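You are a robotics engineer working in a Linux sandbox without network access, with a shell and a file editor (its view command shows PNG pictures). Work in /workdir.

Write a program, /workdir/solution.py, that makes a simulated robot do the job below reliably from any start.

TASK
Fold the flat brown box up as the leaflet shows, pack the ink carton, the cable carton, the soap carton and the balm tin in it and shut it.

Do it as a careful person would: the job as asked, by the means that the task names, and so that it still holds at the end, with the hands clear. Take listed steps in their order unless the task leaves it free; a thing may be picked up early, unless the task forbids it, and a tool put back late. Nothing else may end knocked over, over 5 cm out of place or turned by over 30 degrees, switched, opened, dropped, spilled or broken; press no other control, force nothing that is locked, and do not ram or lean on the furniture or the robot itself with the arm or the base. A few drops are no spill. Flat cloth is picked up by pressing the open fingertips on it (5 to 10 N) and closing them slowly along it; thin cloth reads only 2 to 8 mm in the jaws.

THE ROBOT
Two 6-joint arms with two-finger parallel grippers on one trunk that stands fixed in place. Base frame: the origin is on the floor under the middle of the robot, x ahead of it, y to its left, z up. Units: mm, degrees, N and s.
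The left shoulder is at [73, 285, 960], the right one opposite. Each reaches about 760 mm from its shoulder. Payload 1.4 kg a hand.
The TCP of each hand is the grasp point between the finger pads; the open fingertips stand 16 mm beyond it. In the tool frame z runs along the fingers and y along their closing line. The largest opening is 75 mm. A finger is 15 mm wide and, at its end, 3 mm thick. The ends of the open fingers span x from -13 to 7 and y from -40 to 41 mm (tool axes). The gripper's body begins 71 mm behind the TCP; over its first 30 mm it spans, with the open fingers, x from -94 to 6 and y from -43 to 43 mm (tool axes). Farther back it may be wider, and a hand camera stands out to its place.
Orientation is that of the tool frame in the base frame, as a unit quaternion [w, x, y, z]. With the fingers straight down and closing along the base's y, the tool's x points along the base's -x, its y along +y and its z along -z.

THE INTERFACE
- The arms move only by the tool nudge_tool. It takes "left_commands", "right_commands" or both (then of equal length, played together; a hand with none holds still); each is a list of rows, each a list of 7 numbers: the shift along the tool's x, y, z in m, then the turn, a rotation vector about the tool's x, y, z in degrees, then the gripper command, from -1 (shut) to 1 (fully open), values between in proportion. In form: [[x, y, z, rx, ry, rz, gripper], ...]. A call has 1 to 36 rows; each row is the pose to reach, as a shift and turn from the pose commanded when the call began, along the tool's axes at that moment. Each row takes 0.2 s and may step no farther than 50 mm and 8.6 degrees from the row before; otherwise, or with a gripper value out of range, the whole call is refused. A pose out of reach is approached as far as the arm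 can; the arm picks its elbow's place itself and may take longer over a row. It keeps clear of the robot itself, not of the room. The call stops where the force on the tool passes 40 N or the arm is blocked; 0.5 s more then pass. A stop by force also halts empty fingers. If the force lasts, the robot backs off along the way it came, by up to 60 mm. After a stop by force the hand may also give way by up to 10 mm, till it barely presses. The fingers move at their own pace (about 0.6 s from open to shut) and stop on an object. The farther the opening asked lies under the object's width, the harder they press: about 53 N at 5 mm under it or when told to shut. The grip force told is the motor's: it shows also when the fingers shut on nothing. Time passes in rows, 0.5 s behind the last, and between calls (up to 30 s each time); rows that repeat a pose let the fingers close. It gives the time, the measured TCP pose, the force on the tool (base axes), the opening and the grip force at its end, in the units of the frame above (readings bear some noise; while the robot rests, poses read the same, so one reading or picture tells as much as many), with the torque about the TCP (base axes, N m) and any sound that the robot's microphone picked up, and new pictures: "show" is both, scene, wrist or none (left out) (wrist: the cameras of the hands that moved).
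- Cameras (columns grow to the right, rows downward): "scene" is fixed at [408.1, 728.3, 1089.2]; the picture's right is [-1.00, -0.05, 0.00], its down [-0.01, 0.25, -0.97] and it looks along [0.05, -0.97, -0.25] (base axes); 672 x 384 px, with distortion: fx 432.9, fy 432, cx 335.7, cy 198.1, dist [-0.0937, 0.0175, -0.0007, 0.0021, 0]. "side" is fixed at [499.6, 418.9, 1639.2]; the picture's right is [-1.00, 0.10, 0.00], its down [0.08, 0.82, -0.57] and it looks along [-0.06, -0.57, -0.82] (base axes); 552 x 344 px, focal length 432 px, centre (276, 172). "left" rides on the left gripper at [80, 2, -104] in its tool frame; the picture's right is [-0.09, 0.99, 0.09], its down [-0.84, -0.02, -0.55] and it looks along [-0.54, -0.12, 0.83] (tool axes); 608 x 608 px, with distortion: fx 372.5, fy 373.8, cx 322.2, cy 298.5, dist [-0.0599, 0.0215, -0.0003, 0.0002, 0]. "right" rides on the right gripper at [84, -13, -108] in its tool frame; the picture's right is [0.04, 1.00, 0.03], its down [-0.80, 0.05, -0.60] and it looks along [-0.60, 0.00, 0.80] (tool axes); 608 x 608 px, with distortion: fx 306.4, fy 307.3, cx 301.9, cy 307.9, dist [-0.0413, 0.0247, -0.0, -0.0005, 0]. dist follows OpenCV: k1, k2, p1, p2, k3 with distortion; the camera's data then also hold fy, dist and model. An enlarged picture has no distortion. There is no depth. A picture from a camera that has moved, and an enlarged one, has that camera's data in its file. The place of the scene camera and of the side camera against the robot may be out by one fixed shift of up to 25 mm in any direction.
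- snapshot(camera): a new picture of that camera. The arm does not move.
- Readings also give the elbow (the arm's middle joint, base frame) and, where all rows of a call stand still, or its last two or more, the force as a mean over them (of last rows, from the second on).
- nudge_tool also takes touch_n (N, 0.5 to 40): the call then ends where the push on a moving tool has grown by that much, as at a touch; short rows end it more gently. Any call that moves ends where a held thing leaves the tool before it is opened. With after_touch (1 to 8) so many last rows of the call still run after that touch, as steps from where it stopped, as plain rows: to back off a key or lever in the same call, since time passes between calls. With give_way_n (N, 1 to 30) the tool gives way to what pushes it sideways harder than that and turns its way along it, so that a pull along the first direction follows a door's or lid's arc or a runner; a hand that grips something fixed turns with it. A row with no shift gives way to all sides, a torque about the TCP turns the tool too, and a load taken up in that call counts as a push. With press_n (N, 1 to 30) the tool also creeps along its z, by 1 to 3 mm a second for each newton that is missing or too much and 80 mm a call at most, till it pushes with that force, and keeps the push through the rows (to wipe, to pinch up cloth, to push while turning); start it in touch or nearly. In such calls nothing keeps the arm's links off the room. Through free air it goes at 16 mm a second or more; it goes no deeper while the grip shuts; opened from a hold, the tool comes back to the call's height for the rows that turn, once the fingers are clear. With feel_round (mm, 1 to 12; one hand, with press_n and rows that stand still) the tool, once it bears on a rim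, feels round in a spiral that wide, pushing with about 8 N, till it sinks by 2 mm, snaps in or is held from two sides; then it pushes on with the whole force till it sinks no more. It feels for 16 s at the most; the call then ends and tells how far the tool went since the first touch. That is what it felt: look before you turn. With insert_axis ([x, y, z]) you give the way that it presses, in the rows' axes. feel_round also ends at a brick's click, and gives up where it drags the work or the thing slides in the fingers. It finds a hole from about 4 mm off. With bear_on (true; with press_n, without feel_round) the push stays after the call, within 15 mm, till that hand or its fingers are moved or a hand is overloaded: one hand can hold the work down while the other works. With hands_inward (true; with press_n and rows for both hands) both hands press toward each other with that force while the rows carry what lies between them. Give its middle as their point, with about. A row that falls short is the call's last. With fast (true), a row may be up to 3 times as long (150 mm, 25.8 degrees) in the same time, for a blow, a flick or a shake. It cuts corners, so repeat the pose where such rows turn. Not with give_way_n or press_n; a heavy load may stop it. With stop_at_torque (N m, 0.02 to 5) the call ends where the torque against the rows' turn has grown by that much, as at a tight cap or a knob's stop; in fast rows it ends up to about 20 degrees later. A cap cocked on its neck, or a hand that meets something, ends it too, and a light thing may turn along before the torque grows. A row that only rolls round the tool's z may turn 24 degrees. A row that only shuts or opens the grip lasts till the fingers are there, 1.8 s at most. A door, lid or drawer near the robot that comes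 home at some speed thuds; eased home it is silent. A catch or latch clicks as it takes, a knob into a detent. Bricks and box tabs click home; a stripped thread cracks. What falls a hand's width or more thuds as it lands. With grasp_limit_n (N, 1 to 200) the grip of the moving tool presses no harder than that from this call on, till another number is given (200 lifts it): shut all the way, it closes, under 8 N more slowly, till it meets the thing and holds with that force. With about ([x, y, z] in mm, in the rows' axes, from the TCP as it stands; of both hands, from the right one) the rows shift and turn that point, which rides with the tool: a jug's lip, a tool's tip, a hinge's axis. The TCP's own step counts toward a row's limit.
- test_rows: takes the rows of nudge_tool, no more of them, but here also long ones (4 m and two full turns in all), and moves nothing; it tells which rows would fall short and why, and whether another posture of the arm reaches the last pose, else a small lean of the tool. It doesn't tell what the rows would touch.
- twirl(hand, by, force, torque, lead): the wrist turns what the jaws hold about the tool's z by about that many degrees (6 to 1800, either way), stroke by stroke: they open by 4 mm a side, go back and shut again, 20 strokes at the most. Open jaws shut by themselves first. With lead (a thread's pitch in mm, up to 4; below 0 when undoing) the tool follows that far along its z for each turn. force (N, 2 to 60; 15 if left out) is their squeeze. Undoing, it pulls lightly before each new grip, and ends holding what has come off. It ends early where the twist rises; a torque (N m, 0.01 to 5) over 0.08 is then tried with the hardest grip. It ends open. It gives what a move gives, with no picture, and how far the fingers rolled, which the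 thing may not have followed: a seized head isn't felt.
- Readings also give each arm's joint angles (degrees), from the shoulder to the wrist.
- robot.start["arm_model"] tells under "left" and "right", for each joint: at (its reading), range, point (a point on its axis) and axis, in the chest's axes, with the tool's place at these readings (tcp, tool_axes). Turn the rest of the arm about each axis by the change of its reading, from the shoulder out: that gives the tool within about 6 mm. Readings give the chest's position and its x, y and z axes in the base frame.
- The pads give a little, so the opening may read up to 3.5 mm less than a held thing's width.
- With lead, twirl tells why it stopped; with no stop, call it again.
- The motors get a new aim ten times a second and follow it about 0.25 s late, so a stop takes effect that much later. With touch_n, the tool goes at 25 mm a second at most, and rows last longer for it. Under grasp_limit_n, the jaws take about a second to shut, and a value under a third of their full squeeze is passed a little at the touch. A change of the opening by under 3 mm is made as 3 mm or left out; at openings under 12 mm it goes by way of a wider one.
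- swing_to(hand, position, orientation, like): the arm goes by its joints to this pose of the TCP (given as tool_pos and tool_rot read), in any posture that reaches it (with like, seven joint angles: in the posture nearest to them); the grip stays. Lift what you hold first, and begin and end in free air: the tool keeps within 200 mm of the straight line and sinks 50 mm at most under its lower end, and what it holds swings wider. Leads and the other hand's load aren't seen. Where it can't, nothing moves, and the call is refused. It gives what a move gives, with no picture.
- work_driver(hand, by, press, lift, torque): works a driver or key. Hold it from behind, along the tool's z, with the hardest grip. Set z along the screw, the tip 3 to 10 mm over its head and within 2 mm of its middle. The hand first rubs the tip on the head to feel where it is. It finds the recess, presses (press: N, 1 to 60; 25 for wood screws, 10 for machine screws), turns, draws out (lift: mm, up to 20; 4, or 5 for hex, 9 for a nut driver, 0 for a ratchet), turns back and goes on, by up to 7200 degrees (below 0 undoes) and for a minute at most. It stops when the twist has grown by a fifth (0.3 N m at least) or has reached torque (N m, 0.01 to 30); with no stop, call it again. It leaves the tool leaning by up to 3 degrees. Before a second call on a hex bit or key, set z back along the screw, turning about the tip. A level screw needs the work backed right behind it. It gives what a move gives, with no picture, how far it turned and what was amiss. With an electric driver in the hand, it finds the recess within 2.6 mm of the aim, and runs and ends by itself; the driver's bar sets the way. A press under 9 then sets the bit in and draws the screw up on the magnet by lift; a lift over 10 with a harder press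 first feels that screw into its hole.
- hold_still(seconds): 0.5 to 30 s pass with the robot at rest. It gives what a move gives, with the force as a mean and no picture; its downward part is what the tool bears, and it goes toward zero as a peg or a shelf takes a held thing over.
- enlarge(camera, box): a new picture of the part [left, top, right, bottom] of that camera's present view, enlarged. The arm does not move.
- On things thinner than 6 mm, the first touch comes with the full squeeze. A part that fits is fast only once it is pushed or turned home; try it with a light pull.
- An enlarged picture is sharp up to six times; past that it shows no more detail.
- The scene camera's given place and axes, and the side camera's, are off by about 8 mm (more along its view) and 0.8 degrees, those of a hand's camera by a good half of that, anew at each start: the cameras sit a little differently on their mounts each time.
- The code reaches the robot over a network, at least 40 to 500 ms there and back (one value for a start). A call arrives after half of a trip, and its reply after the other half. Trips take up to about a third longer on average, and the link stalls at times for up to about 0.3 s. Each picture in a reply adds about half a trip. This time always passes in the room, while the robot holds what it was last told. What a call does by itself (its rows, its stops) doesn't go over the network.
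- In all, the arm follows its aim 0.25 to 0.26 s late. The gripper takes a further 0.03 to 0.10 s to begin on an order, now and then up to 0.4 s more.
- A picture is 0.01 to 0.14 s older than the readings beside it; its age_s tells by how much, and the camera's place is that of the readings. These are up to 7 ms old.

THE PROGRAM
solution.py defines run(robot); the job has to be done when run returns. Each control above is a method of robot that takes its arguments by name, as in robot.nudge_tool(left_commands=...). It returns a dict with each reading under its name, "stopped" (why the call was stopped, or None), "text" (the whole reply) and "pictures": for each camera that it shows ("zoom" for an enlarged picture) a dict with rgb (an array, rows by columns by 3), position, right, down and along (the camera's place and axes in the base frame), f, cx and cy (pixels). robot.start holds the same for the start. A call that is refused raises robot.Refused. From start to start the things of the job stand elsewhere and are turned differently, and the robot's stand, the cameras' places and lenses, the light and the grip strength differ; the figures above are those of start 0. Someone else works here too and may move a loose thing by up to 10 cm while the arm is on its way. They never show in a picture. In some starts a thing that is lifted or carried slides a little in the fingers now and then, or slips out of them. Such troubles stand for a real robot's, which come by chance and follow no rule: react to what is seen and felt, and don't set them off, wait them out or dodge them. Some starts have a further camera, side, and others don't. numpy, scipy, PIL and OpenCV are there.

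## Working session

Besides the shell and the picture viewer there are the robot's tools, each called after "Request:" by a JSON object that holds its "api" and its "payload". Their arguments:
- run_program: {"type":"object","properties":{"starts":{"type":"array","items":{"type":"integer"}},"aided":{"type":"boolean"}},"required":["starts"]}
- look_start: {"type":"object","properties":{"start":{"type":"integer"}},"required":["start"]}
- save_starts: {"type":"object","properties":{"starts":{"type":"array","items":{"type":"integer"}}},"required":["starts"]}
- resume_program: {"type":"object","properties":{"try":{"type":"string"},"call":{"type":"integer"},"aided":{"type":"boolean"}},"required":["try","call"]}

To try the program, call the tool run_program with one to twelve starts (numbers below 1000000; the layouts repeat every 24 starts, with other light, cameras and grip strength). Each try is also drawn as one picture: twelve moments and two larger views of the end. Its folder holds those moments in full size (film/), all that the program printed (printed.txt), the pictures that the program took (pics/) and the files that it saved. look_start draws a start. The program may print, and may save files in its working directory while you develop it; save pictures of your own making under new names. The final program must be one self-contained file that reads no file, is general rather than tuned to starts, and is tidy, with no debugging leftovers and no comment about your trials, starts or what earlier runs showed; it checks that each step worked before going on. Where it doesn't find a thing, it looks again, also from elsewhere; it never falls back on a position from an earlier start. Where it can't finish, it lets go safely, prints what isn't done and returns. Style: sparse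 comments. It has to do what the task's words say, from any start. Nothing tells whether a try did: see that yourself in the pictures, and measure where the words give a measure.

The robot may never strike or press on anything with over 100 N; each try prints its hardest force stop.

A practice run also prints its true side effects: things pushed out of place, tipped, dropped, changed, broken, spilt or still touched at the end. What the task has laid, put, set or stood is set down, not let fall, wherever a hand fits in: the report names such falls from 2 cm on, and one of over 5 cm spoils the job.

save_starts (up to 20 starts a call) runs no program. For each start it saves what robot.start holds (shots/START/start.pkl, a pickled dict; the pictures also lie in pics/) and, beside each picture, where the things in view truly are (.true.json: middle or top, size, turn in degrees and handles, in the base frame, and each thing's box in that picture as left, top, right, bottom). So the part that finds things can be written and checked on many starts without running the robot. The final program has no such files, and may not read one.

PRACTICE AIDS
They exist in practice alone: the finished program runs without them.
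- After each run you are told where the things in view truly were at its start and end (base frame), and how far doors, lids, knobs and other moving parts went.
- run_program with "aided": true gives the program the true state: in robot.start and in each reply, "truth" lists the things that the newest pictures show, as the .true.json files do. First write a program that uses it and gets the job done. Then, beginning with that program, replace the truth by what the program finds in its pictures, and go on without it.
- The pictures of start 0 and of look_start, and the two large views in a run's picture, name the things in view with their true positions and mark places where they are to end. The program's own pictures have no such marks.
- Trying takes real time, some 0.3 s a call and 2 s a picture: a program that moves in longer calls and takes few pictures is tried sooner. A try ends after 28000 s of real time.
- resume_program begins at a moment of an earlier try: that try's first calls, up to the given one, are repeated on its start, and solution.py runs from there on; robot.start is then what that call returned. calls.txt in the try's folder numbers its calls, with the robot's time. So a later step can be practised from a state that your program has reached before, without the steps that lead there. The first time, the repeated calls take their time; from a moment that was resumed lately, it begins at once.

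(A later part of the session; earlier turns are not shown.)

```bash
cd /workdir && cat src/e_pack.py src/dbg.py
```

```text
# ---------------------------------------------------------------- moving the goods

SQUEEZE = 10


def wire(parts):
    """Points along the lines between the corners of each part."""
    t = np.linspace(0, 1, 8)[:, None]
    return np.vstack([a + t * (b - a) for part in parts for a, b in itertools.combinations(part, 2)])


class Grasp:
    """A way to take a good across its width: spin from the arm's outward line, fingers tipped and rolled."""

    def __init__(self, arm, tilt, roll, room):
        self.arm, self.tilt, self.roll, self.room = arm, tilt, roll, room

    def bearing(self, p):
        return atan(p[1] + 300 * self.arm.side, p[0] - 60)

    def spins(self, good):
        spins = np.arange(-90, 91, 30) if good.round else wrap(good.yaw + vec(-90, 90) - self.bearing(good.p))
        return spins[abs(spins) < 125]

    def pose(self, good, spin):
        heading = turn(Z * (self.bearing(good.p) + spin))
        tip = vec(6 * sin(self.tilt), 0, 3 + 4 * abs(sin(self.tilt)) + 17 * abs(sin(self.roll)))
        return Pose(good.p + heading @ tip, heading @ turn(X * self.roll) @ turn(-Y * self.tilt) @ aim(-Z, Y),
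                    min(OPEN, good.width + self.room))

    def strain(self, pose, rise):
        margin = min(self.arm.margin(pose), self.arm.margin(pose.but(rise * Z)),
                     self.arm.margin(pose.but(-80 * pose.R[:, 2])))
        return np.inf if margin < 3 else 4 * max(0, 12 - margin)


class Packer(Folder):
    def rest(self, arm):
        return Pose((270, -340 * arm.side, 930), aim(-Z, Y), 40)

    def heights(self, without):
        """How high things stand in each cell of the table."""
        table = self.table
        heights = 70.0 * table.taken
        for good in self.goods.values():
            if good.name != without:
                heights = np.maximum(heights, table.fill(good.outline()) * (good.p[2] - self.box.p[2] + GOOD_HEIGHT))
        edges = self.box.place(EDGE, OWNER)
        np.maximum.at(heights, table.index(edges), edges[:, 2] - self.box.p[2])
        return cv2.dilate(heights, disc(7)) + self.box.p[2]

    def grasps(self, good):
        """The ways to take a good, the easiest first."""
        heights, found = self.heights(good.name), []
        for room in (22, 12):
            parts = hand_parts(Pose((0, 0, 0), np.eye(3), min(OPEN, good.width + room)))
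            fingers, bulk = wire(parts[:2]), wire(parts[2:])
            for arm, tilt, roll in itertools.product(self.body.arms, (20, 10, 30, 40, 0, -10), (0, -8, 8, -15, 15)):
                grasp = Grasp(arm, tilt, roll, room)
                for spin in grasp.spins(good):
                    pose = grasp.pose(good, spin)
                    cost = grasp.strain(pose, 35) + abs(tilt - 17) + 3 * abs(roll) + abs(spin) / 8 + 2 * (22 - room)
                    if cost < np.inf:
                        points = pose.p + np.vstack([fingers @ pose.R.T + 3 * Z, bulk @ pose.R.T - 12 * Z])
                        if (points[:, 2] > heights[self.table.index(points)]).all():
                            found.append((cost + good.p[1] * arm.side / 20, grasp, spin))
        return sorted(found, key=lambda option: option[0])

    def reach(self, arm, pose):
        """Brings one hand to `pose` from above and the other out of its way."""
        other = self.other(arm)
        self.rise(*self.body.arms)
        self.body.travel({arm: self.above(arm, pose), other: self.rest(other)})
        self.move({arm: pose}, rest=1)

    def spot(self, name, views, z, around, radius):
        low, high = np.min(around, axis=0) - radius, np.max(around, axis=0) + radius
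        good = Plan(views, z + GOOD_HEIGHT, (low[0], high[0]), (low[1], high[1])).find(name, self.table)
        if good:
            self.goods[name] = good
        return good

    def search(self, name, *around):
        """Looks for a good that is not where it was."""
        views = []
        for lookouts in (LOOKOUTS[:2], LOOKOUTS[4:6]):
            views += self.look_from(lookouts)
            if self.spot(name, views, self.box.p[2], around, 200):
                return
        raise Failed(f"the {name} was not found")

    def pull(self, good):
        """Slides a good that cannot be gripped to a freer place nearer a shoulder, under the open fingertips."""
        heights, options = self.heights(good.name) - self.box.p[2], []
        heights += 3 * self.table.fill(*self.box.outlines())
        for arm, angle, length in itertools.product(self.body.arms, range(0, 360, 15), (40, 80, 120)):
            shift = length * vec(cos(angle), sin(angle), 0)
            end = Good(good.name, good.p + shift, good.yaw, good.scale * 1.3)
            R = turn(Z * Grasp(arm, 0, 0, 0).bearing(good.p)) @ aim(-Z, Y)
            start = arm.stretch(Pose(good.p + GOOD_HEIGHT * Z - 8 * unit(shift), R, 14), 30)
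            way = self.table.fill(*[good.outline() + t * shift for t in (0.3, 0.6)], end.outline())
            if min(arm.margin(start), arm.margin(start.but(shift))) > 2 and self.table.inset(end.p) > 22:
                far = abs(norm(end.p[:2] - (60, -300 * arm.side)) - 400)
                options.append(((way * heights).sum() / 8 + far, arm, start, shift))
        if not options:
            raise Failed(f"the {good.name} is out of reach")
        _, arm, start, shift = min(options, key=lambda option: option[0])
        self.reach(arm, start.but(30 * Z))
        self.move({arm: [start.but(push=-6 * Z), start.but(shift, push=2 * unit(shift) - 6 * Z)]}, 50)
        self.move({arm: [arm.now, arm.now.but(30 * Z)]})
        self.search(good.name, good.p)

    def route(self, good, places):
        """The easiest grasp with which a good can be set down at one of the (cost, good) places."""
        best = (np.inf, None)
        for cost, grasp, spin in self.grasps(good):
            for extra, place in places:
                if cost + extra >= best[0]:
                    break
                for end in grasp.spins(place) if not place.round else [wrap(place.yaw - 90 - grasp.bearing(place.p), 180)]:
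                    total = cost + extra + grasp.strain(grasp.pose(place, end), 65) + max(0, abs(end) - 60) * 3
                    if total < best[0]:
                        best = total, (grasp, spin, place, end)
        return best[1]

    def carry(self, good, grasp, spin, place, end):
        """Carries the gripped good low over the table, and just over the walls where it meets the box."""
        arm, floor, path = grasp.arm, self.box.p[2], []
        for t in np.linspace(0, 1, 13):
            p = good.p + t * (place.p - good.p)
            x, y, _ = abs((p - self.box.p) @ self.box.R)
            p[2] = floor + (66 if self.box["front"] > 45 and x < 200 and y < 170 else 32)
            path.append(grasp.pose(Good(good.name, p, 0), spin + t * (end - spin)).but(gap=0))
        self.move({arm: path}, 120, carrying=True)
        if arm.gap < good.width - 10:
            raise Failed("left the tool")
        self.move({arm: grasp.pose(place, end).but(gap=0)}, 60, carrying=True)

    def shift(self, name, places):
        """One try at taking a good to one of `places`; tells where it was set down, if it was."""
        good = self.goods[name]
        route = self.route(good, places)
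        if not route:
            return self.pull(good)
        grasp, spin, place, end = route
        arm, pose = grasp.arm, grasp.pose(good, spin)
        self.reach(arm, pose.but(-80 * pose.R[:, 2], gap=OPEN))
        for height in (28, 0):
            seen = self.spot(name, self.body.look(arm), good.p[2], [good.p], 120)
            if not seen:
                return self.search(name, good.p)
            turned = 0 if good.round else wrap(seen.yaw - good.yaw, 180)
            if norm(seen.p - good.p) > 15 or abs(turned) > 12:
                return None
            pose = grasp.pose(seen, spin + turned + grasp.bearing(good.p) - grasp.bearing(seen.p))
            self.move({arm: pose.but(height * Z, gap=OPEN) if height else [pose.but(22 * Z), pose.but(push=-2 * Z)]}, 80)
        try:
            if abs(self.body.grip(arm, SQUEEZE) - good.width) > 10:
                raise Failed("left the tool")
            self.carry(seen, grasp, spin, place, end)
        except Failed as trouble:
            if "left the tool" not in str(trouble):
                raise
            self.move({arm: arm.goal.but(gap=pose.gap)}, rest=1)
            self.move({arm: arm.goal.but(30 * Z)}, grasp_limit_n=200)
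            return self.search(name, good.p, arm.now.p)
        self.move({arm: arm.goal.but(gap=arm.gap + 10)}, 200, rest=1)
        self.move({arm: [arm.goal.but(50 * Z), arm.goal.but(50 * Z - 40 * arm.goal.R[:, 2], gap=OPEN)]}, 100, rest=1,
                  grasp_limit_n=200)
        if not self.spot(name, self.body.look(arm), place.p[2], [place.p], 120):
            self.search(name, good.p, place.p)
        return place

    def spaces(self, good, zone):
        """Free places for a good outside `zone`, and after them places where the other hand can take it on."""
        table, found = self.table, []
        things = np.uint8(self.heights(good.name) > self.box.p[2] + 8)
        free, outside = (cv2.distanceTransform(1 - mask, cv2.DIST_L2, 3) * CELL for mask in (things, zone))
        for p in grid((280, 520), (-420, 560), self.box.p[2], 20).reshape(-1, 3):
            place = Good(good.name, p, 90, good.scale)
            points = np.vstack([wire([place.outline()[::1 + 2 * good.round]]), p + (0, 35, 0), p - (0, 35, 0)])
            room, gap = free[table.index(points)].min(), outside[table.index(place.outline())].min()
            if room > 14 and table.inset(place.outline()).min() > 2:
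                cost = norm(p - good.p) / 10 + abs(p[0] - 380) / 8 + max(0, 40 - room) + max(0, 50 - table.inset(p))
                if gap > 8:
                    found.append((cost + max(0, 25 - gap), place))
                elif abs(p[1]) < 50 and abs(good.p[1]) > 70:
                    found.append((cost + 200, Good(good.name, p + CARD * Z, 90, good.scale)))
        return sorted(found, key=lambda option: option[0])

    def clear_for(self, target):
        """Moves aside the goods that lie where the blank will slide and the hands will work."""
        swept = [outline for t in np.linspace(0, 1, 25) for outline in self.box.towards(target, t).outlines()]
        hands = target.p + block((-178, 178), (-200, 215), [0])[[0, 1, 3, 2]] @ target.R.T
        zone = cv2.dilate(self.table.fill(*swept), disc(30)) | self.table.fill(hands)
        for _ in range(16):
            inside = [good for good in self.goods.values() if (self.table.fill(good.outline()) & zone).any()]
            if not inside:
                return
            good = max(inside, key=lambda good: good.p[1] - good.p[0])
            self.shift(good.name, self.spaces(good, zone))
        raise Failed("the goods could not be cleared away from the flat box")

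    def packed(self, name):
        x, y, _ = ((self.goods[name].outline() - self.box.p) @ self.box.R).T
        return abs(x).max() < 83 and y.min() > -52 and y.max() < 67

    def pack(self):
        """Two stacks, clear of where the lid's wings and flap come down."""
        side = 1 if self.goods["cable carton"].p[1] < self.goods["ink carton"].p[1] else -1
        for name, x, level in (("cable carton", 38, 0), ("ink carton", -38, 0), ("soap carton", -38, 1), ("balm tin", 38, 1)):
            for _ in range(7):
                p = self.box.p + self.box.R @ (x * side, 5, CARD + level * GOOD_HEIGHT)
                self.shift(name, [(0, Good(name, p, self.box.state[5], self.goods[name].scale))])
                if self.packed(name):
                    break
            else:
                raise Failed(f"the {name} could not be packed")


# ---------------------------------------------------------------- the job

class Job(Packer):
    def awkward(self, box):
        """How badly the flat blank lies for folding: out of reach, against things, or a prised edge at the table's edge."""
        x, y, _, _, _, yaw = box.state[:6]
        cost = 2 * max(0, 391 - x) + max(0, x - 420) / 3 + max(0, abs(y) - 24) / 3 + 3 * max(0, abs(wrap(yaw + 90)) - 2)
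        for spot in ((146.5, 0, 0), (20, -171, 0)):
            cost += 2 * max(0, 12 - abs(self.table.inset(box.p + box.R @ spot) - 5))
        return cost + cv2.dilate(self.table.taken, disc(24))[self.table.index(box.place(EDGE, OWNER))].sum()

    def workplace(self):
        spots = grid((384, 440), (-52, 53), self.box.p[2], 4)
        costs = np.array([[self.awkward(Box((*p, 0, 0, -90))) + norm(p - self.box.p) / 50 for p in row] for row in spots])
        return Box((*spots.reshape(-1, 3)[cv2.blur(costs, (5, 5)).argmin()], 0, 0, -90))

    def take_stock(self):
        views = self.survey()
        self.table, self.goods = Table(views, self.box), {}
        for name in GOODS:
            whole = [(300, -360, 0), (600, 420, 0)]
            if not self.spot(name, views, self.box.p[2], whole, 200):
                self.search(name, *whole)
        self.table.forget(self.box.outlines() + [good.outline() for good in self.goods.values()])

    def lay_out(self):
        target = self.workplace()
        for count in range(14):
            self.clear_for(target)
            if self.awkward(self.box) < self.awkward(target) + 3 + count and norm(self.box.p - target.p) < 12:
                return self.survey()
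            self.drag(target)
        raise Failed("the flat box could not be laid straight")

    def make_tray(self):
        left, right = self.body.arms
        for arm in (right, left):
            self.attempt(self.fold_side, arm)
        for end, arm in itertools.product((-1, 1), (left, right)):
            self.attempt(self.fold_ear, arm, end)
        for step in (self.tip_forward, self.raise_front, self.roll_front):
            self.attempt(step, right)

    def open_lid(self):
        left, right = self.body.arms
        self.hold(left)
        normal, offset = self.table.edges[0]
        self.box.state[[0, 1, 5]] = np.clip(offset / normal[0] + 80, 345, 365), np.clip(self.box.p[1], -20, 20), -90
        self.move({left: self.handle(self.box, left)}, 60)
        self.raise_lid(right)
        self.let_go(left)
        self.locate("back", "lid")

    def close_lid(self):
        left, right = self.body.arms
        self.locate()
        self.hold(left)
        self.stand_lid(right)
        self.let_go(left)
        self.take_wing(left)
        self.fold_wing(left)
        self.fold_wing(right)
        self.leave_wing(right)
        self.fold_flap(right)
        self.lower_lid(left)
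        self.shut(right)
        self.locate("lid")


# ---------------------------------------------------------------- DEBUG
import builtins, pickle, sys, traceback, time, base64, zlib
np.set_printoptions(precision=1,suppress=True,linewidth=220)
def log(*a): builtins.print(*a,file=open('out.txt','a'))
def print(*a): log('## PRINT',*a); builtins.print(*a)
SHORT={'left side':'SL','right side':'SR','left front ear':'eFL','right front ear':'eFR','left back ear':'eBL','right back ear':'eBR','front wall':'F','wall top':'T','inner wall':'I','back wall':'B','lid':'L','lid flap':'fl','left lid wing':'wL','right lid wing':'wR'}
MINE={('side',-1):'SL',('side',1):'SR',('ear',-1,-1):'eFL',('ear',1,-1):'eFR',('ear',-1,1):'eBL',('ear',1,1):'eBR','front':'F','top':'T','inner':'I','back':'B','lid':'L','flap':'fl',('wing',-1):'wL',('wing',1):'wR'}
def ii(v): return ','.join(str(int(round(x))) for x in v)
def freeze(o,top=False):
    if isinstance(o,Arm) and not top: return ('@arm',o.side)
    if type(o).__name__=='View': return ('@obj','View',{k:freeze(v) for k,v in vars(o).items() if k not in('raw','hidden','votes')})
    if hasattr(o,'__dict__') and type(o).__name__ in globals(): return ('@obj',type(o).__name__,{k:freeze(v) for k,v in vars(o).items()})
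    if isinstance(o,list): return [freeze(x) for x in o]
    if isinstance(o,dict): return {k:freeze(v) for k,v in o.items()}
    return o
def thaw(o,b):
    if isinstance(o,tuple) and o and isinstance(o[0],str) and o[0]=='@arm': return b.arms[o[1]>0]
    if isinstance(o,tuple) and o and isinstance(o[0],str) and o[0]=='@obj':
        x=object.__new__(globals()[o[1]]); vars(x).update(thaw(o[2],b)); return x
    if isinstance(o,list): return [thaw(x,b) for x in o]
    if isinstance(o,dict): return {k:thaw(v,b) for k,v in o.items()}
    return o
class Spy:
    def __init__(s,r,n=0): s.r=r; s.start=r.start; s.Refused=r.Refused; s.n=n; s.T={}; s.job=None; s.upd(r.start); s.t=0; s.keep(r.start,'start')
    def upd(s,r):
        s.fresh={t['name'].replace('flat brown box ',''):t for t in r.get('truth',[])}; s.T.update(s.fresh)
    def keep(s,r,tag):
        e={a:b for a,b in r.items() if a!='pictures'}; e['pictures']={a:{c:d for c,d in b.items() if c!='rgb'} for a,b in r.get('pictures',{}).items()}; e['n']=s.n; e['tag']=tag
        if s.job and e['pictures']: e['state']=s.state()
        pickle.dump(e,open('log.pkl','ab'))
    def state(s):
        j=s.job; return dict(n=s.n,arms=[freeze(a,True)[2] for a in j.body.arms],job={k:freeze(v) for k,v in vars(j).items() if k!='body' and not callable(v)})
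    def truth(s,all=False):
        b=s.T.get('flat brown box')
        return (ii([*b['centre'],b['yaw'],b['tilt']]) if b else '')+' '+' '.join(f"{v}{s.T[n]['now']:.0f}"+'?'*(n not in s.fresh) for n,v in SHORT.items() if n in (s.T if all else s.fresh) and abs(s.T[n]['now'])>1.5)
    def mark(s,name):
        pickle.dump(s.state(),open(f'st_{s.n}.pkl','wb')); log('##',s.n,f'{s.t:.0f}s',name,'|',s.truth(True))
    def __getattr__(s,name):
        def f(**k):
            r=getattr(s.r,name)(**k); s.n+=1; s.upd(r); s.t=r.get('t',s.t)
            st=[f.name for f in traceback.extract_stack() if f.filename.endswith('solution.py')]; tag='/'.join([x for x in st if x not in('run','f','move','play','main','<genexpr>','<lambda>','w','go','debug','<listcomp>')][-2:])
            o=[]
            if 'left_tool_pos' in r and s.job:
                for a in s.job.body.arms:
                    a.read(r)
                    if a.name+'_commands' in k or k.get('hand')==a.name:
                        B=s.job.box; R,p=(B.R,B.p) if B else (np.eye(3),0)
                        o+=[a.name[0].upper(),ii(R.T@(a.now.p-p)),'d',ii(R.T@(a.now.p-a.goal.p)),'f',ii(R.T@a.load),'g%.0f'%a.gap]
            if o: log(s.n,tag,*o,'|',s.truth())
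            for l in r['text'].split('\n'):
                if 'left_tool_pos' in r and not l.startswith(('t:','left_','right_','chest','left joints','right joints','stops so','picture')) and 'mean' not in l[:40]: log('## >',s.n,tag,l.replace('out of reach, approached as far as the arm can','OOR')[:130])
            s.keep(r,tag)
            return r
        return f
STATE=None; SPY=None
def debug(robot,go,marked=()):
    global SPY
    st=STATE and pickle.loads(zlib.decompress(base64.b64decode(STATE)))
    SPY=Spy(robot,st['n'] if st else 0)
    if 'left_tool_pos' not in SPY.start: SPY.start=SPY.hold_still(seconds=0.5)
    b=Body(SPY); j=SPY.job=Job(b)
    if st:
        for a,d in zip(b.arms,st['arms']): vars(a).update(thaw(d,b))
        vars(j).update(thaw(st['job'],b))
    def wrapped(name):
        fn=getattr(j,name)
        def w(*a,**k):
            r=fn(*a,**k); SPY.mark(name+'('+','.join(str(getattr(x,'name',x))[:12] for x in a if isinstance(x,(int,float,str)) or hasattr(x,'name'))+')'+(f'={r}' if isinstance(r,(bool,np.bool_)) else '')); return r
        setattr(j,name,w)
    for name in marked: wrapped(name)
    try: go(j,b,*b.arms)
    except Exception: log('## EXC',traceback.format_exc().strip().split('\n')[-1],[(f.name,f.lineno) for f in traceback.extract_tb(sys.exc_info()[2])][1:]); builtins.print('exception')
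    SPY.mark('end')
def boxerr(j):
    t=SPY.T.get('flat brown box')
    if t:
        e=np.r_[j.box.p-[*t['centre'][:2],t['foot_top_z'][0]],wrap(j.box.state[5]-t['yaw'])]
        if not hasattr(j,'e0'): j.e0=e
        log('## box',ii(j.box.state[[0,1,2,5]]),'err',e-j.e0,'sup %.2f'%getattr(j.box,'support',0),' '.join(f'{v}{j.box[n]:.0f}/{SPY.T[k]["now"]:.0f}' for n,v in MINE.items() for k in SPY.fresh if SHORT.get(k)==v and abs(j.box[n]-SPY.T[k]['now'])>5))
def cheat(j):
    t=SPY.T['flat brown box']; j.box.state[[0,1,5]]=np.r_[t['centre'][:2],t['yaw']]+j.e0[[0,1,3]]
def cheat2(j):
    cheat(j); inv={v:n for n,v in SHORT.items()}
    for n,v in MINE.items():
        if inv[v] in SPY.T: j.box[n]=SPY.T[inv[v]]['now']
def goodlog(j,name):
    t=SPY.T.get(name); g=j.goods[name]; b=SPY.T['flat brown box']
    if t: log('## good',name,ii(g.p),'err',ii([*(g.p-[*t['centre'][:2],t['foot_top_z'][0]]-j.e0[:3]),wrap(g.yaw-t['yaw']-j.e0[3],180)*(not g.round)]),'tilt',t.get('tilt'),'?'*(name not in SPY.fresh),'inbox',ii(turn(-Z*b['yaw'])@(vec(*t['centre'])-b['centre'])))
def watch(j):
    loc,sh,sv,rt=j.locate,j.shift,j.survey,j.retreat
    def survey():
        r=sv(); vars(j).pop('e0',0); boxerr(j); return r
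    def retreat(*a,**k): log('## MISS',SPY.n,repr(sys.exc_info()[1])); return rt(*a,**k)
    j.survey,j.retreat=survey,retreat
    def locate(*a,**k):
        r=loc(*a,**k)
        if 'flat brown box' not in SPY.T: log('## box',SPY.n,ii(j.box.state[[0,1,2,5]]),'sup %.2f'%getattr(j.box,'support',0),' '.join(f'{v}{j.box[n]:.0f}' for n,v in MINE.items() if abs(j.box[n])>2.5))
        boxerr(j); return r
    def shift(name,places):
        r=sh(name,places)
        if 'flat brown box' in SPY.T: goodlog(j,name)
        else: log('## good',name,ii(j.goods[name].p))
        return r
    j.locate,j.shift=locate,shift
MARKS=['take_stock','shift','pull','search','locate','lay_out','tip_forward','fold_side','fold_ear','raise_front','roll_front','raise_lid','fold_wing','fold_flap','lower_lid','shut']
```

```bash
cd /workdir && cat src/c_see.py; cat tools/o.sh
```

```text
# ---------------------------------------------------------------- the box
# Its frame: origin under the middle of the base, x along the front wall to the right, y towards the lid.

def mirrored(*half):
    return [*half, *[(-x, y) for x, y in half[::-1]]]


def make_panels():
    """Name: parent, a point on the crease, the way in which the panel leaves it, outline."""
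    panels = {
        "base": (None, (0, 0), Y, mirrored((96.5, -66.5), (96.5, 66.7))),
        "front": ("base", (0, -66.5), -Y, mirrored((97.3, -116.5), (97.3, -72), (96, -66.5))),
        "top": ("front", (0, -116.5), -Y, mirrored((93.2, -123.3), (93.5, -116.5))),
        "inner": ("top", (0, -123.3), -Y, mirrored((36.5, -170.9), (39, -174), (68.5, -174), (71, -170.9),
                                                   (90.7, -170.9), (93.2, -123.3))),
        "back": ("base", (0, 66.7), Y, mirrored((96.4, 66.7), (96.4, 116.8))),
        "lid": ("back", (0, 116.8), Y, mirrored((93, 116.8), (93, 240))),
        "flap": ("lid", (0, 240), Y, mirrored((88, 240), (76.2, 281.5))),
    }
    for s in (-1, 1):
        def outline(points, end=1):
            return [(s * x, end * y) for x, y in points][::s * end]

        panels["side", s] = ("base", (96.5 * s, 0), s * X,
                             outline([(96.5, -63.3), (146.5, -63.3), (146.5, 63.3), (96.5, 63.3)]))
        panels["wing", s] = ("lid", (92 * s, 0), s * X, outline(
            [(92, 123.3), (104, 128), (117, 140), (128, 157), (134.5, 170), (134.5, 218), (92, 234.6)]))
        for end in (-1, 1):
            panels["ear", s, end] = (("side", s), (0, 63.3 * end), end * Y, outline(
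                [(99.6, 63.3), (144.5, 63.3), (144.5, 102.4), (134.5, 122.4), (99.6, 122.4)], end))
    return panels


def dotted(outline, step=3):
    """Points along an outline, and the outward direction at each."""
    points, outward = [], []
    for p, q in zip(outline, outline[1:] + outline[:1]):
        p, q = vec(*p, 0), vec(*q, 0)
        count = int(norm(q - p) / step) + 1
        points += [p + (q - p) * (k + 0.5) / count for k in range(count)]
        outward += [np.cross(unit(q - p), Z)] * count
    return np.array(points), np.array(outward)


CARD = 3.0
CENTRE = vec(0, 45, 0)
PANELS = make_panels()
NAMES = list(PANELS)
SLOTS = [[(x, -57), (x + 36.5, -57), (x + 36.5, -61.7), (x, -61.7)] for x in (35, -71.5)]
LOOPS = [dotted(outline) for outline in [PANELS["base"][3], *SLOTS, *[PANELS[name][3] for name in NAMES[1:]]]]
EDGE, OUTWARD = (np.vstack(part) for part in zip(*LOOPS))
LOOP = np.repeat(range(len(LOOPS)), [len(points) for points, _ in LOOPS])
OWNER = np.maximum(LOOP - len(SLOTS), 0)


class Box:
    """State: x, y, z, two tilts, yaw, and the angle of each crease."""

    def __init__(self, state):
        self.state = np.r_[state, np.zeros(5 + len(NAMES) - len(state))]

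    def __getitem__(self, name):
        return self.state[5 + NAMES.index(name)]

    def __setitem__(self, name, angle):
        self.state[5 + NAMES.index(name)] = angle

    @property
    def p(self):
        return self.state[:3]

    @property
    def R(self):
        return turn((*self.state[3:5], 0)) @ turn(Z * self.state[5])

    def at(self, p, R, gap=0.0, push=(0, 0, 0), point=(0, 0, 0)):
        """The pose that brings `point` (tool axes, from between the fingertips) to p in the box's frame."""
        return Pose(self.p + self.R @ (vec(*p) - R @ point), self.R @ R, gap, self.R @ push)

    def towards(self, other, t):
        """Part of the way to another place, turning about the blank's centre of weight."""
        box = Box(self.state)
        box.state[5] += t * wrap(other.state[5] - self.state[5])
        box.state[:3] = (1 - t) * (self.p + self.R @ CENTRE) + t * (other.p + other.R @ CENTRE) - box.R @ CENTRE
        return box

    def folded(self, **angles):
        box = Box(self.state)
        for name, angle in angles.items():
            box[name] = angle
        return box

    def tipped(self, angle):
        """Tipped forward over the foot of the front wall."""
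        box = Box(self.state)
        box.state[3:5] = angle * self.R[:2, 0]
        box.state[:3] += (self.R - box.R) @ (0, -68, 0)
        return box

    def frames(self):
        frames = {"base": (self.R, self.p)}
        for name, angle in zip(NAMES[1:], self.state[6:]):
            parent, crease, way, _ = PANELS[name]
            (R, p), crease = frames[parent], vec(*crease, CARD / 2)
            folded = R @ turn((way[1] * angle, -way[0] * angle, 0))
            frames[name] = folded, p + (R - folded) @ crease
        return frames

    def spot(self, name, x, y, z=CARD / 2):
        """Where a point of the flat blank has got to, in the box's frame."""
        R, p = self.frames()[name]
        return self.R.T @ (p + R @ (x, y, z) - self.p)

    def outlines(self):
        return [np.pad(PANELS[name][3], ((0, 0), (0, 1))) @ R.T + p for name, (R, p) in self.frames().items()]

    def place(self, points, owners):
        R, p = map(np.array, zip(*self.frames().values()))
        return np.einsum("nij,nj->ni", R[owners], points) + p[owners]


# ---------------------------------------------------------------- cameras

def arm_parts(arm):
    frames = links(arm.side, arm.q + arm.offsets)
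    joints = [p + arm.base for p, _ in frames[1:5]] + [frames[4][0] + arm.base - 55 * frames[3][1][:, 0]]
    cube = block(*[(-36, 36)] * 3)
    return hand_parts(arm.now) + [np.vstack([a + cube, b + cube]) for a, b in zip(joints, joints[1:])]


class View:
    """A picture from a hand's camera."""

    def __init__(self, picture, arm, other):
        self.arm, self.q, self.raw = arm, arm.q + arm.slack, picture["rgb"]
        self.focal = vec(picture["f"], picture.get("fy", picture["f"]))
        self.centre, self.dist = vec(picture["cx"], picture["cy"]), picture.get("dist", np.zeros(5))
        p, R = arm.reading
        self.seat = R.T @ (picture["position"] - p) - TIP, R.T @ np.c_[picture["right"], picture["down"], picture["along"]]
        self.locate()
        self.hidden = np.zeros(self.raw.shape[:2], np.uint8)
        for part in hand_parts(arm.now)[:4] + arm_parts(other):
            if self.faces(part).any():
                hull = cv2.convexHull(self.project(part).astype(np.int32))
                margin = 5 * self.focal[0] / norm(part - self.p, axis=1).mean() + 3
                cv2.fillConvexPoly(self.hidden, hull, 1)
                cv2.polylines(self.hidden, [hull], True, 1, int(2 * margin))

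    def locate(self):
        hand = self.arm.pose_at(self.q)
        self.p = hand.p + hand.R @ (self.seat[0] + self.arm.mount[:3])
        self.R = hand.R @ turn(self.arm.mount[3:]) @ self.seat[1]

    def faces(self, points):
        rays = points - self.p
        return rays @ self.R[:, 2] > 0.5 * norm(rays, axis=-1)

    def project(self, points):
        local = (points - self.p) @ self.R
        xy = local[..., :2] / np.maximum(local[..., 2:], 0.3 * norm(local, axis=-1, keepdims=True))
        r2 = np.minimum((xy ** 2).sum(-1, keepdims=True), 3)
        k1, k2, p1, p2, _ = self.dist
        skew = vec(p2, p1)
        return self.centre + self.focal * (xy * (1 + k1 * r2 + k2 * r2 ** 2 + 2 * (xy @ skew)[..., None]) + r2 * skew)

    def sees(self, points):
        return self.faces(points) & (sample(1 - self.hidden, self.project(points)) > 0)

    def colours(self):
        """The picture, balanced so that the table is grey."""
        return cv2.GaussianBlur(self.raw.astype(np.float32), (0, 0), 0.8) * self.arm.gains.astype(np.float32)

    def votes(self):
        return (2.0 * is_card(self.colours()) - 1) * (1 - self.hidden)


def sample(image, pixels):
    found = cv2.remap(image, pixels.astype(np.float32).reshape(len(pixels), -1, 2), None, cv2.INTER_LINEAR)
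    return found.reshape(pixels.shape[:-1] + image.shape[2:])


def grid(xs, ys, z, step):
    x, y = np.meshgrid(np.arange(*xs, step), np.arange(*ys, step))
    return np.stack([x, y, np.full(x.shape, z)], -1).astype(float)


def is_card(colours):
    r, g, b = np.moveaxis(np.log(colours + 3), -1, 0)
    return (r - b > 0.33) & (r - b < 1.2) & (g - b > 0.33 * (r - b)) & (g - b < 0.8 * (r - b))


def balance(arm, views, z):
    table = grid((300, 680), (-240, 420), z, 4)
    pixels = np.vstack([sample(cv2.blur(view.raw, (3, 3)), view.project(table))[view.sees(table)] for view in views]) + 1.0
    warmth = np.log(pixels[:, 0] / pixels[:, 2])
    pixels = pixels[warmth < np.percentile(warmth, 15) + 0.25]
    arm.gains = 128 / np.median(pixels[pixels.sum(1) > np.median(pixels.sum(1))], axis=0)


def find_edges(view, feature, points, outward, along, radius, least=2.0):
    """Looks across projected edges for the place where `feature` ends; gives pixels, normals and which were found."""
    pixels = view.project(points)
    normals = (view.project(points + along) - pixels) @ [[0, -1], [1, 0]]
    normals /= norm(normals, axis=1, keepdims=True) + 1e-9
    normals *= np.sign(((view.project(points + outward) - pixels) * normals).sum(1, keepdims=True))
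    steps = np.arange(-radius - 4, radius + 4.5)
    lines = pixels[:, None] + steps[:, None] * normals[:, None]
    values = sample(feature, lines)
    fall = -gaussian_filter1d(values, 1.0, axis=1, order=1)
    usable = gaussian_filter1d(sample(1.0 - view.hidden, lines), 1.5, axis=1, mode="constant") > 0.98
    usable &= np.roll(values, -2, 1) < 0.6 * np.roll(values, 3, 1)
    best = (fall * usable * np.exp(-0.35 * (steps / radius) ** 2)).argmax(1).clip(1, len(steps) - 2)
    before, peak, after = (fall[range(len(best)), best + k] for k in (-1, 0, 1))
    shift = steps[best] + np.clip((before - after) / (2 * (before - 2 * peak + after) - 1e-6), -1, 1)
    return pixels + shift[:, None] * normals, normals, (peak > least) & usable[range(len(best)), best]


def silhouette(view, box):
    """Edge points on the faces turned to the camera, and the numbers of those that stand against the background."""
    points, outward, up = (box.place(EDGE + shift, OWNER) for shift in (0, OUTWARD, Z))
    local = EDGE + np.outer(((view.p - points) * (up - points)).sum(1) > 0, CARD * Z)
    outward, points = outward - points, box.place(local, OWNER)
    pixels, covered = view.project(points), np.zeros_like(view.hidden)
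    for k in range(len(LOOPS)):
        cv2.fillPoly(covered, [(pixels[LOOP == k] * 8).astype(np.int32)], int(not 0 < k <= len(SLOTS)), shift=3)
    away = view.project(points + outward) - pixels
    beyond = pixels + 2.5 * away / (norm(away, axis=1, keepdims=True) + 1e-9)
    return local, np.flatnonzero(view.sees(points) & (sample(covered, beyond) == 0)), covered


def descend(errors, state, prior, spread, scale):
    """Robust Gauss-Newton steps on the entries that have a spread; gives the state and its information."""
    free = np.flatnonzero(spread)
    state = state.copy()
    for _ in range(2):
        now = errors(state)
        slopes = np.array([errors(state + 0.05 * step) - now for step in np.eye(len(state))[free]]).T / 0.05
        change = np.zeros(len(free))
        for _ in range(6):
            weights = 1 / (scale ** 2 + (now + slopes @ change) ** 2) / 4
            information = slopes.T * weights @ slopes + np.diag(spread[free] ** -2.0)
            change = -np.linalg.solve(information, slopes.T @ (weights * now) + (state - prior)[free] / spread[free] ** 2)
        state[free] += change
    return state, information


def fit_box(views, box, spread, radii=(20, 10, 5, 3)):
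    """The box near `box` whose outline matches the pictures, with how much of each panel's outline was found."""
    features = [view.colours() @ np.float32([1, 0, -1]) for view in views]
    fitted = Box(box.state)
    for radius in radii:
        matches, shown = [], np.zeros(len(NAMES))
        for view, feature in zip(views, features):
            local, chosen, _ = silhouette(view, fitted)
            if len(chosen):
                local, owners, out = local[chosen], OWNER[chosen], OUTWARD[chosen]
                points, outward, along = (fitted.place(local + shift, owners) for shift in (0, out, np.cross(Z, out)))
                pixels, normals, found = find_edges(view, feature, points, outward - points, along - points, radius)
                matches.append((view, local[found], owners[found], pixels[found], normals[found]))
                shown += np.bincount(owners, minlength=len(NAMES))

        def errors(state):
            return np.concatenate([[]] + [((view.project(Box(state).place(local, owners)) - pixels) * normals).sum(1)
                                          for view, local, owners, pixels, normals in matches])

        fitted.state, fitted.information = descend(errors, fitted.state, box.state, spread.state, max(radius / 5, 0.7))
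    owners = np.concatenate([[]] + [match[2] for match in matches]).astype(int)
    fitted.shown = shown
    fitted.found = np.bincount(owners[abs(errors(fitted.state)) < 1 + len(views) / 2], minlength=len(NAMES))
    fitted.support = fitted.found.sum() / (shown.sum() + 10)
    return fitted


def guess_box(views, box, yaws):
    """For each yaw, the place where the box covers most that is brown; the best first."""
    step, half, z = 4, 90, box.p[2]
    table = grid((-240, 1040), (-760, 760), z, step)
    seen = [view.sees(table) for view in views]
    votes = [sample(view.votes, view.project(table)) * mask / (sum(seen) + 0.5) for view, mask in zip(views, seen)]
    layers = list(zip(views, votes)) if box.state[6:].any() else [(views[0], sum(votes))]
    guesses = []
    for yaw in yaws:
        guess, scores = Box((*box.p, 0, 0, yaw, *box.state[6:])), 0
        for view, layer in layers:
            shape = np.zeros((2 * half + 1, 2 * half + 1), np.float32)
            for outline in guess.outlines():
                shadow = view.p + (outline - view.p) * (view.p[2] - z) / np.maximum(view.p[2] - outline[:, 2:], 20)
                cv2.fillPoly(shape, [np.round((shadow - box.p)[:, :2] / step + half).astype(np.int32)], 1)
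            scores = scores + cv2.matchTemplate(np.float32(layer), shape, cv2.TM_CCORR)
        _, score, _, (column, row) = cv2.minMaxLoc(scores)
        guess.state[:3] = table[row + half, column + half]
        guesses.append((score, guess))
    return [guess for _, guess in sorted(guesses, key=lambda option: -option[0])]


def overlap(views, box):
    """The brown pixels that the box would cover, less the others."""
    total = 0
    for view in views:
        covered = np.zeros_like(view.hidden)
        for outline in box.outlines():
            cv2.fillPoly(covered, [view.project(outline).astype(np.int32)], 1)
        total += view.votes[covered > 0].sum()
    return total


def scan_crease(views, box, name):
    """The box with that crease at the angle which explains the pictures best."""
    options = [Box(box.state) for _ in range(34)]
    for option, angle in zip(options, range(-4, 132, 4)):
        option[name] = angle
    return max(options, key=lambda option: overlap(views, option) - 4 * abs(option[name] - box[name]))


def sight_blank(views, box, radii):
    """Where each picture by itself puts the flat blank, for those that show it well."""
    fits = [(view, fit_box([view], box, Box((25, 25, 15, 3, 3, 5)), radii)) for view in views]
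    return [(view, fit) for view, fit in fits if fit.support > 0.55 and fit.found.sum() > 60]


def calibrate(arms, rounds):
    """Finds the joint, base and camera offsets with which all sightings of each round agree; gives the last box."""
    spread = np.tile(vec(0.7, 0.7, 0.7, 3, 3, 3, 10, 10, 5, 4, 4, 4, 0.4, 0.4, 0.4), 2)
    wobble = np.diag(vec(0.6, 0.6, 0.6, 0.15, 0.15, 0.15) ** 2)
    start = np.concatenate([np.r_[arm.offsets, arm.base, arm.mount] for arm in arms] + [[rounds[0][0].z]] +
                           [sightings[0].flat for sightings in rounds])

    def errors(x):
        for arm, values in zip(arms, x[:30].reshape(2, 15)):
            arm.offsets, arm.base, arm.mount = values[:6], values[6:9], values[9:]
        out = [x[:30] / spread]
        for sightings, (px, py, yaw) in zip(rounds, x[31:].reshape(-1, 3)):
            for seen in sightings:
                view = seen.view
                view.locate()
                twist = np.degrees(cv2.Rodrigues(view.R @ seen.R @ turn(-Z * yaw))[0].ravel())
                out.append(seen.weight @ np.r_[view.p + view.R @ seen.p - (px, py, x[30]), twist])
        return np.concatenate(out)

    for seen in itertools.chain(*rounds):
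        seen.weight = np.linalg.inv(np.linalg.cholesky(seen.covariance + wobble))
    x = least_squares(errors, start, loss="soft_l1", max_nfev=15).x
    x = least_squares(errors, x, loss="cauchy", f_scale=2.5, max_nfev=15).x
    errors(x)
    return Box((x[-3], x[-2], x[30], 0, 0, x[-1]))


class Sighting:
    """The blank's pose in the axes of the camera that saw it."""

    def __init__(self, view, fit):
        self.view, self.p, self.R = view, view.R.T @ (fit.p - view.p), view.R.T @ fit.R
        self.z, self.flat, self.covariance = fit.p[2], fit.state[[0, 1, 5]], np.linalg.inv(fit.information)


#!/bin/bash
# o.sh [pattern] [tail] [run prefix]: lines of out.txt of the latest call's runs
cd /workdir; date +%H:%M; p=${3:-$(ls runs|sort -V|tail -1|cut -d_ -f1)_*}
for d in $(ls -d runs/$p|sort -V); do echo "=== $d"; grep -E "${1:-.}" $d/out.txt | tail -n ${2:-100} | cut -c1-${W:-400}; done
```

```bash
cd /workdir && for s in 0 2 3 5; do echo "== $s"; grep -nE 'roll_front|raise_front\(' runs/052_start$s/out.txt | cut -c1-210 | sed -E 's/S[LR](89|90) //g' | head -32; done; ls runs/052_start5 runs/052_start5/film
```

```text
== 0
234:## 257 573s raise_front(right) | 425,-6,742,-94,0 SL88 SR88 eFL85 eFR86 eBL80 eBR80 F46 T48 I15
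235:258 roll_front/hop R 51,-142,64 d 1,-1,-2 f -1,2,-5 g49 | 425,-6,742,-94,0 SL88 SR88 eFL85 eFR86 eBL80 eBR80 F46 T48 I15
237:260 roll_front/pin L -50,29,-4 d -5,-4,-7 f -1,0,-15 g0 | 425,-6,742,-94,0 SL88 SR88 eFL85 eFR86 eBL80 eBR80 F46 T48 I15
238:261 attempt/roll_front R 51,-55,24 d 1,2,0 f -1,-1,-2 g34 | 425,-6,742,-94,0 eFL92 eFR91 eBL80 eBR80 F90 T98 I52
239:262 attempt/roll_front R 52,-63,27 d 2,4,1 f -1,-1,-1 g17 | 425,-6,742,-94,0 eFL90 eFR90 eBL80 eBR80 F90 T70 I108
240:## > 262 attempt/roll_front stopped in row 6 (right hand): the held thing left the tool; the commanded pose is now the measured one
241:263 attempt/roll_front L -50,29,-4 d -5,-4,-7 f -1,0,-18 g0 R 52,-64,27 d 1,3,1 f -1,-1,-3 g14 | 425,-6,742,-94,0 eFL90 eFR90 eBL80 eBR80 F90 T71 I109
242:264 attempt/roll_front R 52,-61,19 d 2,1,-1 f 0,0,2 g12 | 425,-6,742,-94,0 eFL90 eFR90 eBL80 eBR80 F90 T70 I109
243:265 attempt/roll_front R 52,-57,76 d 1,-2,0 f 0,0,3 g60 | 425,-6,742,-94,0 eFL90 eFR90 eBL80 eBR80 F90 T70 I109
244:266 roll_front/hop L -191,-4,87 d -1,-4,-3 f 0,1,4 g0 | 425,-5,742,-94,0 SL88 SR88 eFL86 eFR86 eBL80 eBR80 F52 T52 I63
245:267 attempt/roll_front R 9,-61,61 d -1,1,1 f 0,0,-1 g0 | 425,-5,742,-94,0 SL88 SR88 eFL86 eFR86 eBL80 eBR80 F52 T52 I63
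246:268 attempt/roll_front R 11,-62,72 d 1,0,0 f 0,0,1 g0 | 425,-5,742,-94,0 SL88 SR88 eFL86 eFR86 eBL80 eBR80 F52 T53 I63
258:279 roll_front/hop R 53,-140,64 d 3,0,-2 f 3,-5,13 g50 | 425,-5,742,-94,0 SL88 SR88 eFL86 eFR86 eBL80 eBR80 F52 T53 I63
260:281 roll_front/pin L -54,26,-7 d -9,-7,-10 f -1,1,-15 g0 | 425,-5,742,-94,0 SL88 SR88 eFL86 eFR86 eBL80 eBR80 F52 T53 I63
261:282 attempt/roll_front R 54,-57,23 d 4,0,-1 f -1,0,-3 g36 | 425,-5,742,-94,0 SL88 SR88 eFL89 eFR89 eBL80 eBR80 F88 T70 I84
262:283 attempt/roll_front R 54,-65,24 d 3,2,-2 f -1,0,0 g17 | 425,-5,742,-94,0 SL88 SR88 eFL90 eFR90 eBL80 eBR80 F90 T69 I109
263:## > 283 attempt/roll_front stopped in row 5 (right hand): the held thing left the tool; the commanded pose is now the measured one
264:284 attempt/roll_front L -52,26,-6 d -7,-7,-9 f -1,1,-15 g0 R 52,-65,25 d 2,2,-1 f 0,0,1 g17 | 425,-5,742,-94,0 SL88 SR88 eFL90 eFR90 eBL80 eBR80 F90 T69 I109
265:285 attempt/roll_front R 53,-62,19 d 2,0,-1 f 0,0,3 g10 | 425,-5,742,-94,0 SL88 eFL90 eFR90 eBL80 eBR80 F90 T76 I103
266:286 attempt/roll_front R 50,-55,76 d -1,0,0 f 0,0,-1 g60 | 425,-5,742,-94,0 SL88 eFL90 eFR90 eBL80 eBR80 F90 T76 I103
267:287 roll_front/hop L -192,-5,83 d -2,-5,-7 f -1,2,8 g0 | 425,-5,742,-94,0 SL88 eFL90 eFR90 eBL80 eBR80 F90 T76 I103
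268:288 attempt/roll_front R 8,-61,59 d -2,1,-1 f 0,0,0 g0 | 425,-5,742,-94,0 SL88 eFL90 eFR90 eBL80 eBR80 F90 T76 I103
269:289 attempt/roll_front R 11,-63,72 d 1,-1,0 f 0,0,0 g0 | 425,-5,742,-94,0 eFL90 eFR90 eBL80 eBR80 F90 T82 I98
270:## > 289 attempt/roll_front heard: click, click
275:## 293 672s roll_front(right) | 425,-5,742,-94,0 eFL90 eFR90 eBL80 eBR80 F90 T82 I98
== 2
153:## 174 447s raise_front(right) | 432,-12,746,-93,0 SL87 SR88 eFL85 eFR88 eBL80 eBR81 F48 T54 I8
154:175 roll_front/hop R 52,-141,64 d 2,-1,-2 f 1,-2,4 g50 | 432,-12,746,-93,0 SL87 SR88 eFL85 eFR88 eBL80 eBR81 F48 T54 I8
156:177 roll_front/pin L -49,26,-2 d -4,-7,-5 f -1,0,-17 g0 | 432,-12,746,-93,0 SL87 SR88 eFL85 eFR88 eBL80 eBR81 F48 T54 I8
157:178 attempt/roll_front R 50,-55,25 d 0,2,1 f -1,-1,-4 g34 | 432,-12,746,-93,0 eFL92 eFR90 eBL80 eBR81 F90 T98 I49
158:179 attempt/roll_front R 50,-61,27 d 0,6,1 f 0,-1,2 g18 | 433,-12,746,-93,0 eFL92 eFR92 eBL80 eBR81 F91 T72 I97
159:180 attempt/roll_front R 50,-61,23 d 0,1,4 f -2,1,-10 g12 | 433,-12,746,-93,0 eFL90 eFR90 eBL80 eBR81 F89 T71 I104
160:## > 180 attempt/roll_front stopped in row 6 (right hand): the held thing left the tool; the commanded pose is now the measured one
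161:181 attempt/roll_front L -50,25,-4 d -5,-8,-7 f -1,0,-19 g0 R 50,-61,20 d 0,1,1 f 0,0,0 g13 | 433,-12,746,-93,0 eFL90 eFR90 eBL80 eBR81 F89 T71 I104
162:182 attempt/roll_front R 51,-55,76 d 0,0,-1 f 0,0,0 g60 | 433,-12,746,-93,0 eFL90 eFR90 eBL80 eBR81 F89 T71 I104
163:183 roll_front/hop L -192,-7,86 d -2,-7,-4 f 0,1,5 g0 | 430,-10,746,-93,0 SL87 SR88 eFL85 eFR88 eBL80 eBR81 F52 T55 I57
164:184 attempt/roll_front R 10,-61,60 d 0,1,0 f 0,0,0 g0 | 430,-10,746,-93,0 SL87 SR88 eFL85 eFR88 eBL80 eBR81 F52 T55 I57
165:185 attempt/roll_front R 13,-61,72 d 3,1,0 f 0,0,0 g0 | 430,-10,746,-93,0 SL87 SR88 eFL85 eFR88 eBL80 eBR81 F52 T56 I57
177:196 roll_front/hop R 52,-141,64 d 1,0,-2 f 0,0,0 g50 | 430,-10,746,-93,0 SL87 SR88 eFL85 eFR88 eBL80 eBR81 F52 T56 I57
179:198 roll_front/pin L -53,22,-7 d -8,-11,-10 f -2,-1,-11 g0 | 430,-10,746,-93,0 SL87 SR88 eFL85 eFR88 eBL80 eBR81 F52 T56 I57
180:199 attempt/roll_front R 59,-69,52 d 9,-11,28 f -149,578,-717 g47 | 441,-7,746,-88,0 SL87 SR88 eFL85 eFR88 eBL80 eBR81 F44 T56 I57
181:## > 199 attempt/roll_front stopped in row 9 (right hand): the force on the tool passed its limit at 40 N (the readings are from after the stop); the commande
182:## EXC <run_path>.Failed: stopped in row 9 (right hand): the force on the tool passed its limit at 40 N (the readings are from after the stop); the commanded pose is now the measured one [('go', 1696), ('ma
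== 3
193:## 216 513s raise_front(right) | 399,30,740,-91,0 SL88 SR88 eFL89 eFR87 eBL80 eBR79 F47 T53 I8
194:217 roll_front/hop R 51,-142,65 d 1,-2,0 f -1,4,-8 g49 | 399,30,740,-91,0 SL88 SR88 eFL89 eFR87 eBL80 eBR79 F47 T53 I8
196:219 roll_front/pin L -48,29,-1 d -3,-4,-4 f -1,0,-17 g0 | 399,30,740,-91,0 SL88 SR88 eFL89 eFR87 eBL80 eBR79 F47 T53 I8
197:220 attempt/roll_front R 49,-54,25 d -1,4,1 f 0,-1,-3 g35 | 399,30,740,-91,0 eFL90 eFR90 eBL80 eBR79 F90 T98 I47
198:221 attempt/roll_front R 50,-60,27 d -1,7,1 f 0,-1,1 g18 | 399,30,740,-91,0 eFL92 eFR92 eBL80 eBR79 F91 T72 I98
199:222 attempt/roll_front R 49,-61,22 d -1,1,2 f -1,0,-4 g12 | 400,30,740,-91,0 SL88 eFL90 eFR90 eBL80 eBR79 F90 T70 I108
200:## > 222 attempt/roll_front stopped in row 7 (right hand): the held thing left the tool; the commanded pose is now the measured one
201:223 attempt/roll_front L -49,28,-3 d -4,-5,-6 f -1,0,-18 g0 R 50,-61,18 d 0,1,-1 f 1,-1,4 g12 | 400,30,740,-91,0 SL88 eFL90 eFR90 eBL80 eBR79 F90 T70 I108
202:224 attempt/roll_front R 50,-56,75 d 0,-1,-1 f 0,0,3 g60 | 400,30,740,-91,0 SL88 eFL90 eFR90 eBL80 eBR79 F90 T70 I108
203:225 roll_front/hop L -191,-5,88 d -1,-5,-2 f 0,1,3 g0 | 399,31,740,-91,0 SL88 eFL90 eFR90 eBL80 eBR79 F90 T70 I108
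204:226 attempt/roll_front R 9,-61,59 d -1,1,-1 f 0,0,-3 g0 | 399,31,740,-91,0 SL88 eFL90 eFR90 eBL80 eBR79 F90 T70 I108
205:227 attempt/roll_front R 11,-61,71 d 1,1,-1 f 0,0,-2 g0 | 399,31,740,-91,0 SL88 eFL90 eFR90 eBL80 eBR79 F90 T70 I108
210:## 231 561s roll_front(right) | 399,31,740,-91,0 SL88 eFL90 eFR90 eBL80 eBR79 F90 T70 I108
== 5
181:## 203 493s raise_front(right) | 405,-7,746,-97,0 SL88 eFL86 eFR88 eBL80 eBR82 F48 T54 I6
182:204 roll_front/hop R 51,-142,63 d 1,-2,-2 f -1,2,-5 g50 | 405,-7,746,-97,0 SL88 eFL86 eFR88 eBL80 eBR82 F48 T54 I6
184:206 roll_front/pin L -49,27,-3 d -4,-6,-6 f -2,0,-16 g0 | 405,-7,746,-97,0 SL88 eFL86 eFR88 eBL80 eBR82 F48 T54 I6
185:207 attempt/roll_front R 50,-54,25 d 0,3,1 f -1,-1,-5 g34 | 405,-7,746,-97,0 eFL90 eFR90 eBL80 eBR82 F90 T98 I50
186:208 attempt/roll_front R 50,-60,26 d 0,7,0 f 0,-1,1 g18 | 405,-7,746,-97,0 eFL92 eFR92 eBL80 eBR82 F91 T73 I96
187:209 attempt/roll_front R 49,-59,24 d -1,3,5 f -1,0,-8 g12 | 405,-7,746,-97,0 eFL90 eFR90 eBL80 eBR82 F89 T71 I103
188:## > 209 attempt/roll_front stopped in row 6 (right hand): the held thing left the tool; the commanded pose is now the measured one
189:210 attempt/roll_front L -50,26,-3 d -5,-7,-6 f -1,0,-16 g0 R 49,-59,22 d -1,3,2 f -1,0,-5 g13 | 405,-7,746,-97,0 eFL90 eFR90 eBL80 eBR82 F89 T71 I103
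190:211 attempt/roll_front R 49,-55,77 d -2,0,1 f 0,0,-4 g60 | 405,-7,746,-97,0 SL88 eFL86 eFR88 eBL80 eBR82 F52 T56 I56
191:212 roll_front/hop L -191,-6,87 d -1,-6,-3 f 0,1,4 g0 | 403,-4,746,-97,0 SL88 eFL86 eFR88 eBL80 eBR82 F52 T56 I56
192:213 attempt/roll_front R 9,-62,59 d -1,0,-1 f 0,0,-1 g0 | 403,-4,746,-97,0 SL88 eFL86 eFR88 eBL80 eBR82 F52 T56 I56
193:214 attempt/roll_front R 11,-61,72 d 1,1,0 f 0,0,-1 g0 | 403,-4,746,-97,0 SL88 eFL86 eFR88 eBL80 eBR82 F51 T56 I56
205:225 roll_front/hop R 52,-142,64 d 1,-2,-1 f -1,1,-3 g50 | 403,-4,746,-97,0 SL88 eFL86 eFR88 eBL80 eBR82 F51 T56 I56
207:227 roll_front/pin L -53,23,-5 d -8,-10,-8 f -1,0,-15 g0 | 403,-4,746,-97,0 SL88 eFL86 eFR88 eBL80 eBR82 F51 T56 I56
208:228 attempt/roll_front R 51,-55,25 d 0,2,1 f -1,-1,-5 g34 | 405,-4,746,-96,0 SL88 eFL89 eFR89 eBL80 eBR82 F88 T76 I78
209:229 attempt/roll_front R 51,-60,25 d 1,7,-2 f 0,-1,1 g17 | 405,-4,746,-96,0 SL88 eFL90 eFR90 eBL80 eBR82 F90 T69 I106
210:230 attempt/roll_front R 51,-59,19 d 1,3,-1 f 0,0,-1 g13 | 405,-4,746,-96,0 eFL90 eFR90 eBL80 eBR82 F90 T80 I99
211:231 attempt/roll_front R 52,-55,76 d 1,0,0 f 0,0,0 g60 | 405,-4,746,-96,0 eFL90 eFR90 eBL80 eBR82 F90 T80 I99
212:232 roll_front/hop L -192,-6,87 d -2,-6,-3 f 0,1,4 g0 | 404,-2,746,-96,0 eFL90 eFR90 eBL80 eBR82 F90 T80 I99
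213:233 attempt/roll_front R 11,-62,59 d 1,0,-1 f 0,0,5 g0 | 404,-2,746,-96,0 eFL90 eFR90 eBL80 eBR82 F90 T80 I99
214:234 attempt/roll_front R 13,-63,72 d 3,-1,0 f 0,0,-1 g0 | 404,-2,746,-96,0 eFL90 eFR90 eBL80 eBR82 F90 T80 I99
215:## > 234 attempt/roll_front heard: click, click
220:## 238 595s roll_front(right) | 404,-2,746,-96,0 eFL90 eFR90 eBL80 eBR82 F90 T80 I99
runs/052_start5:
calls.txt
film
film.png
log.pkl
out.txt
pics
printed.txt
solution.py
st_114.pkl
st_130.pkl
st_144.pkl
st_158.pkl
st_171.pkl
st_184.pkl
st_193.pkl
st_203.pkl
st_218.pkl
st_224.pkl
st_238.pkl
st_24.pkl
st_248.pkl
st_254.pkl
st_266.pkl
st_279.pkl
st_292.pkl
st_304.pkl
st_307.pkl
st_323.pkl
st_330.pkl
st_337.pkl
st_342.pkl
st_359.pkl
st_36.pkl
st_371.pkl
st_49.pkl
st_58.pkl
st_66.pkl
st_74.pkl
st_98.pkl

runs/052_start5/film:
00_0s.png
01_34s.png
02_72s.png
03_107s.png
04_153s.png
05_203s.png
06_296s.png
07_379s.png
08_528s.png
09_736s.png
10_819s.png
11_914s.png
```

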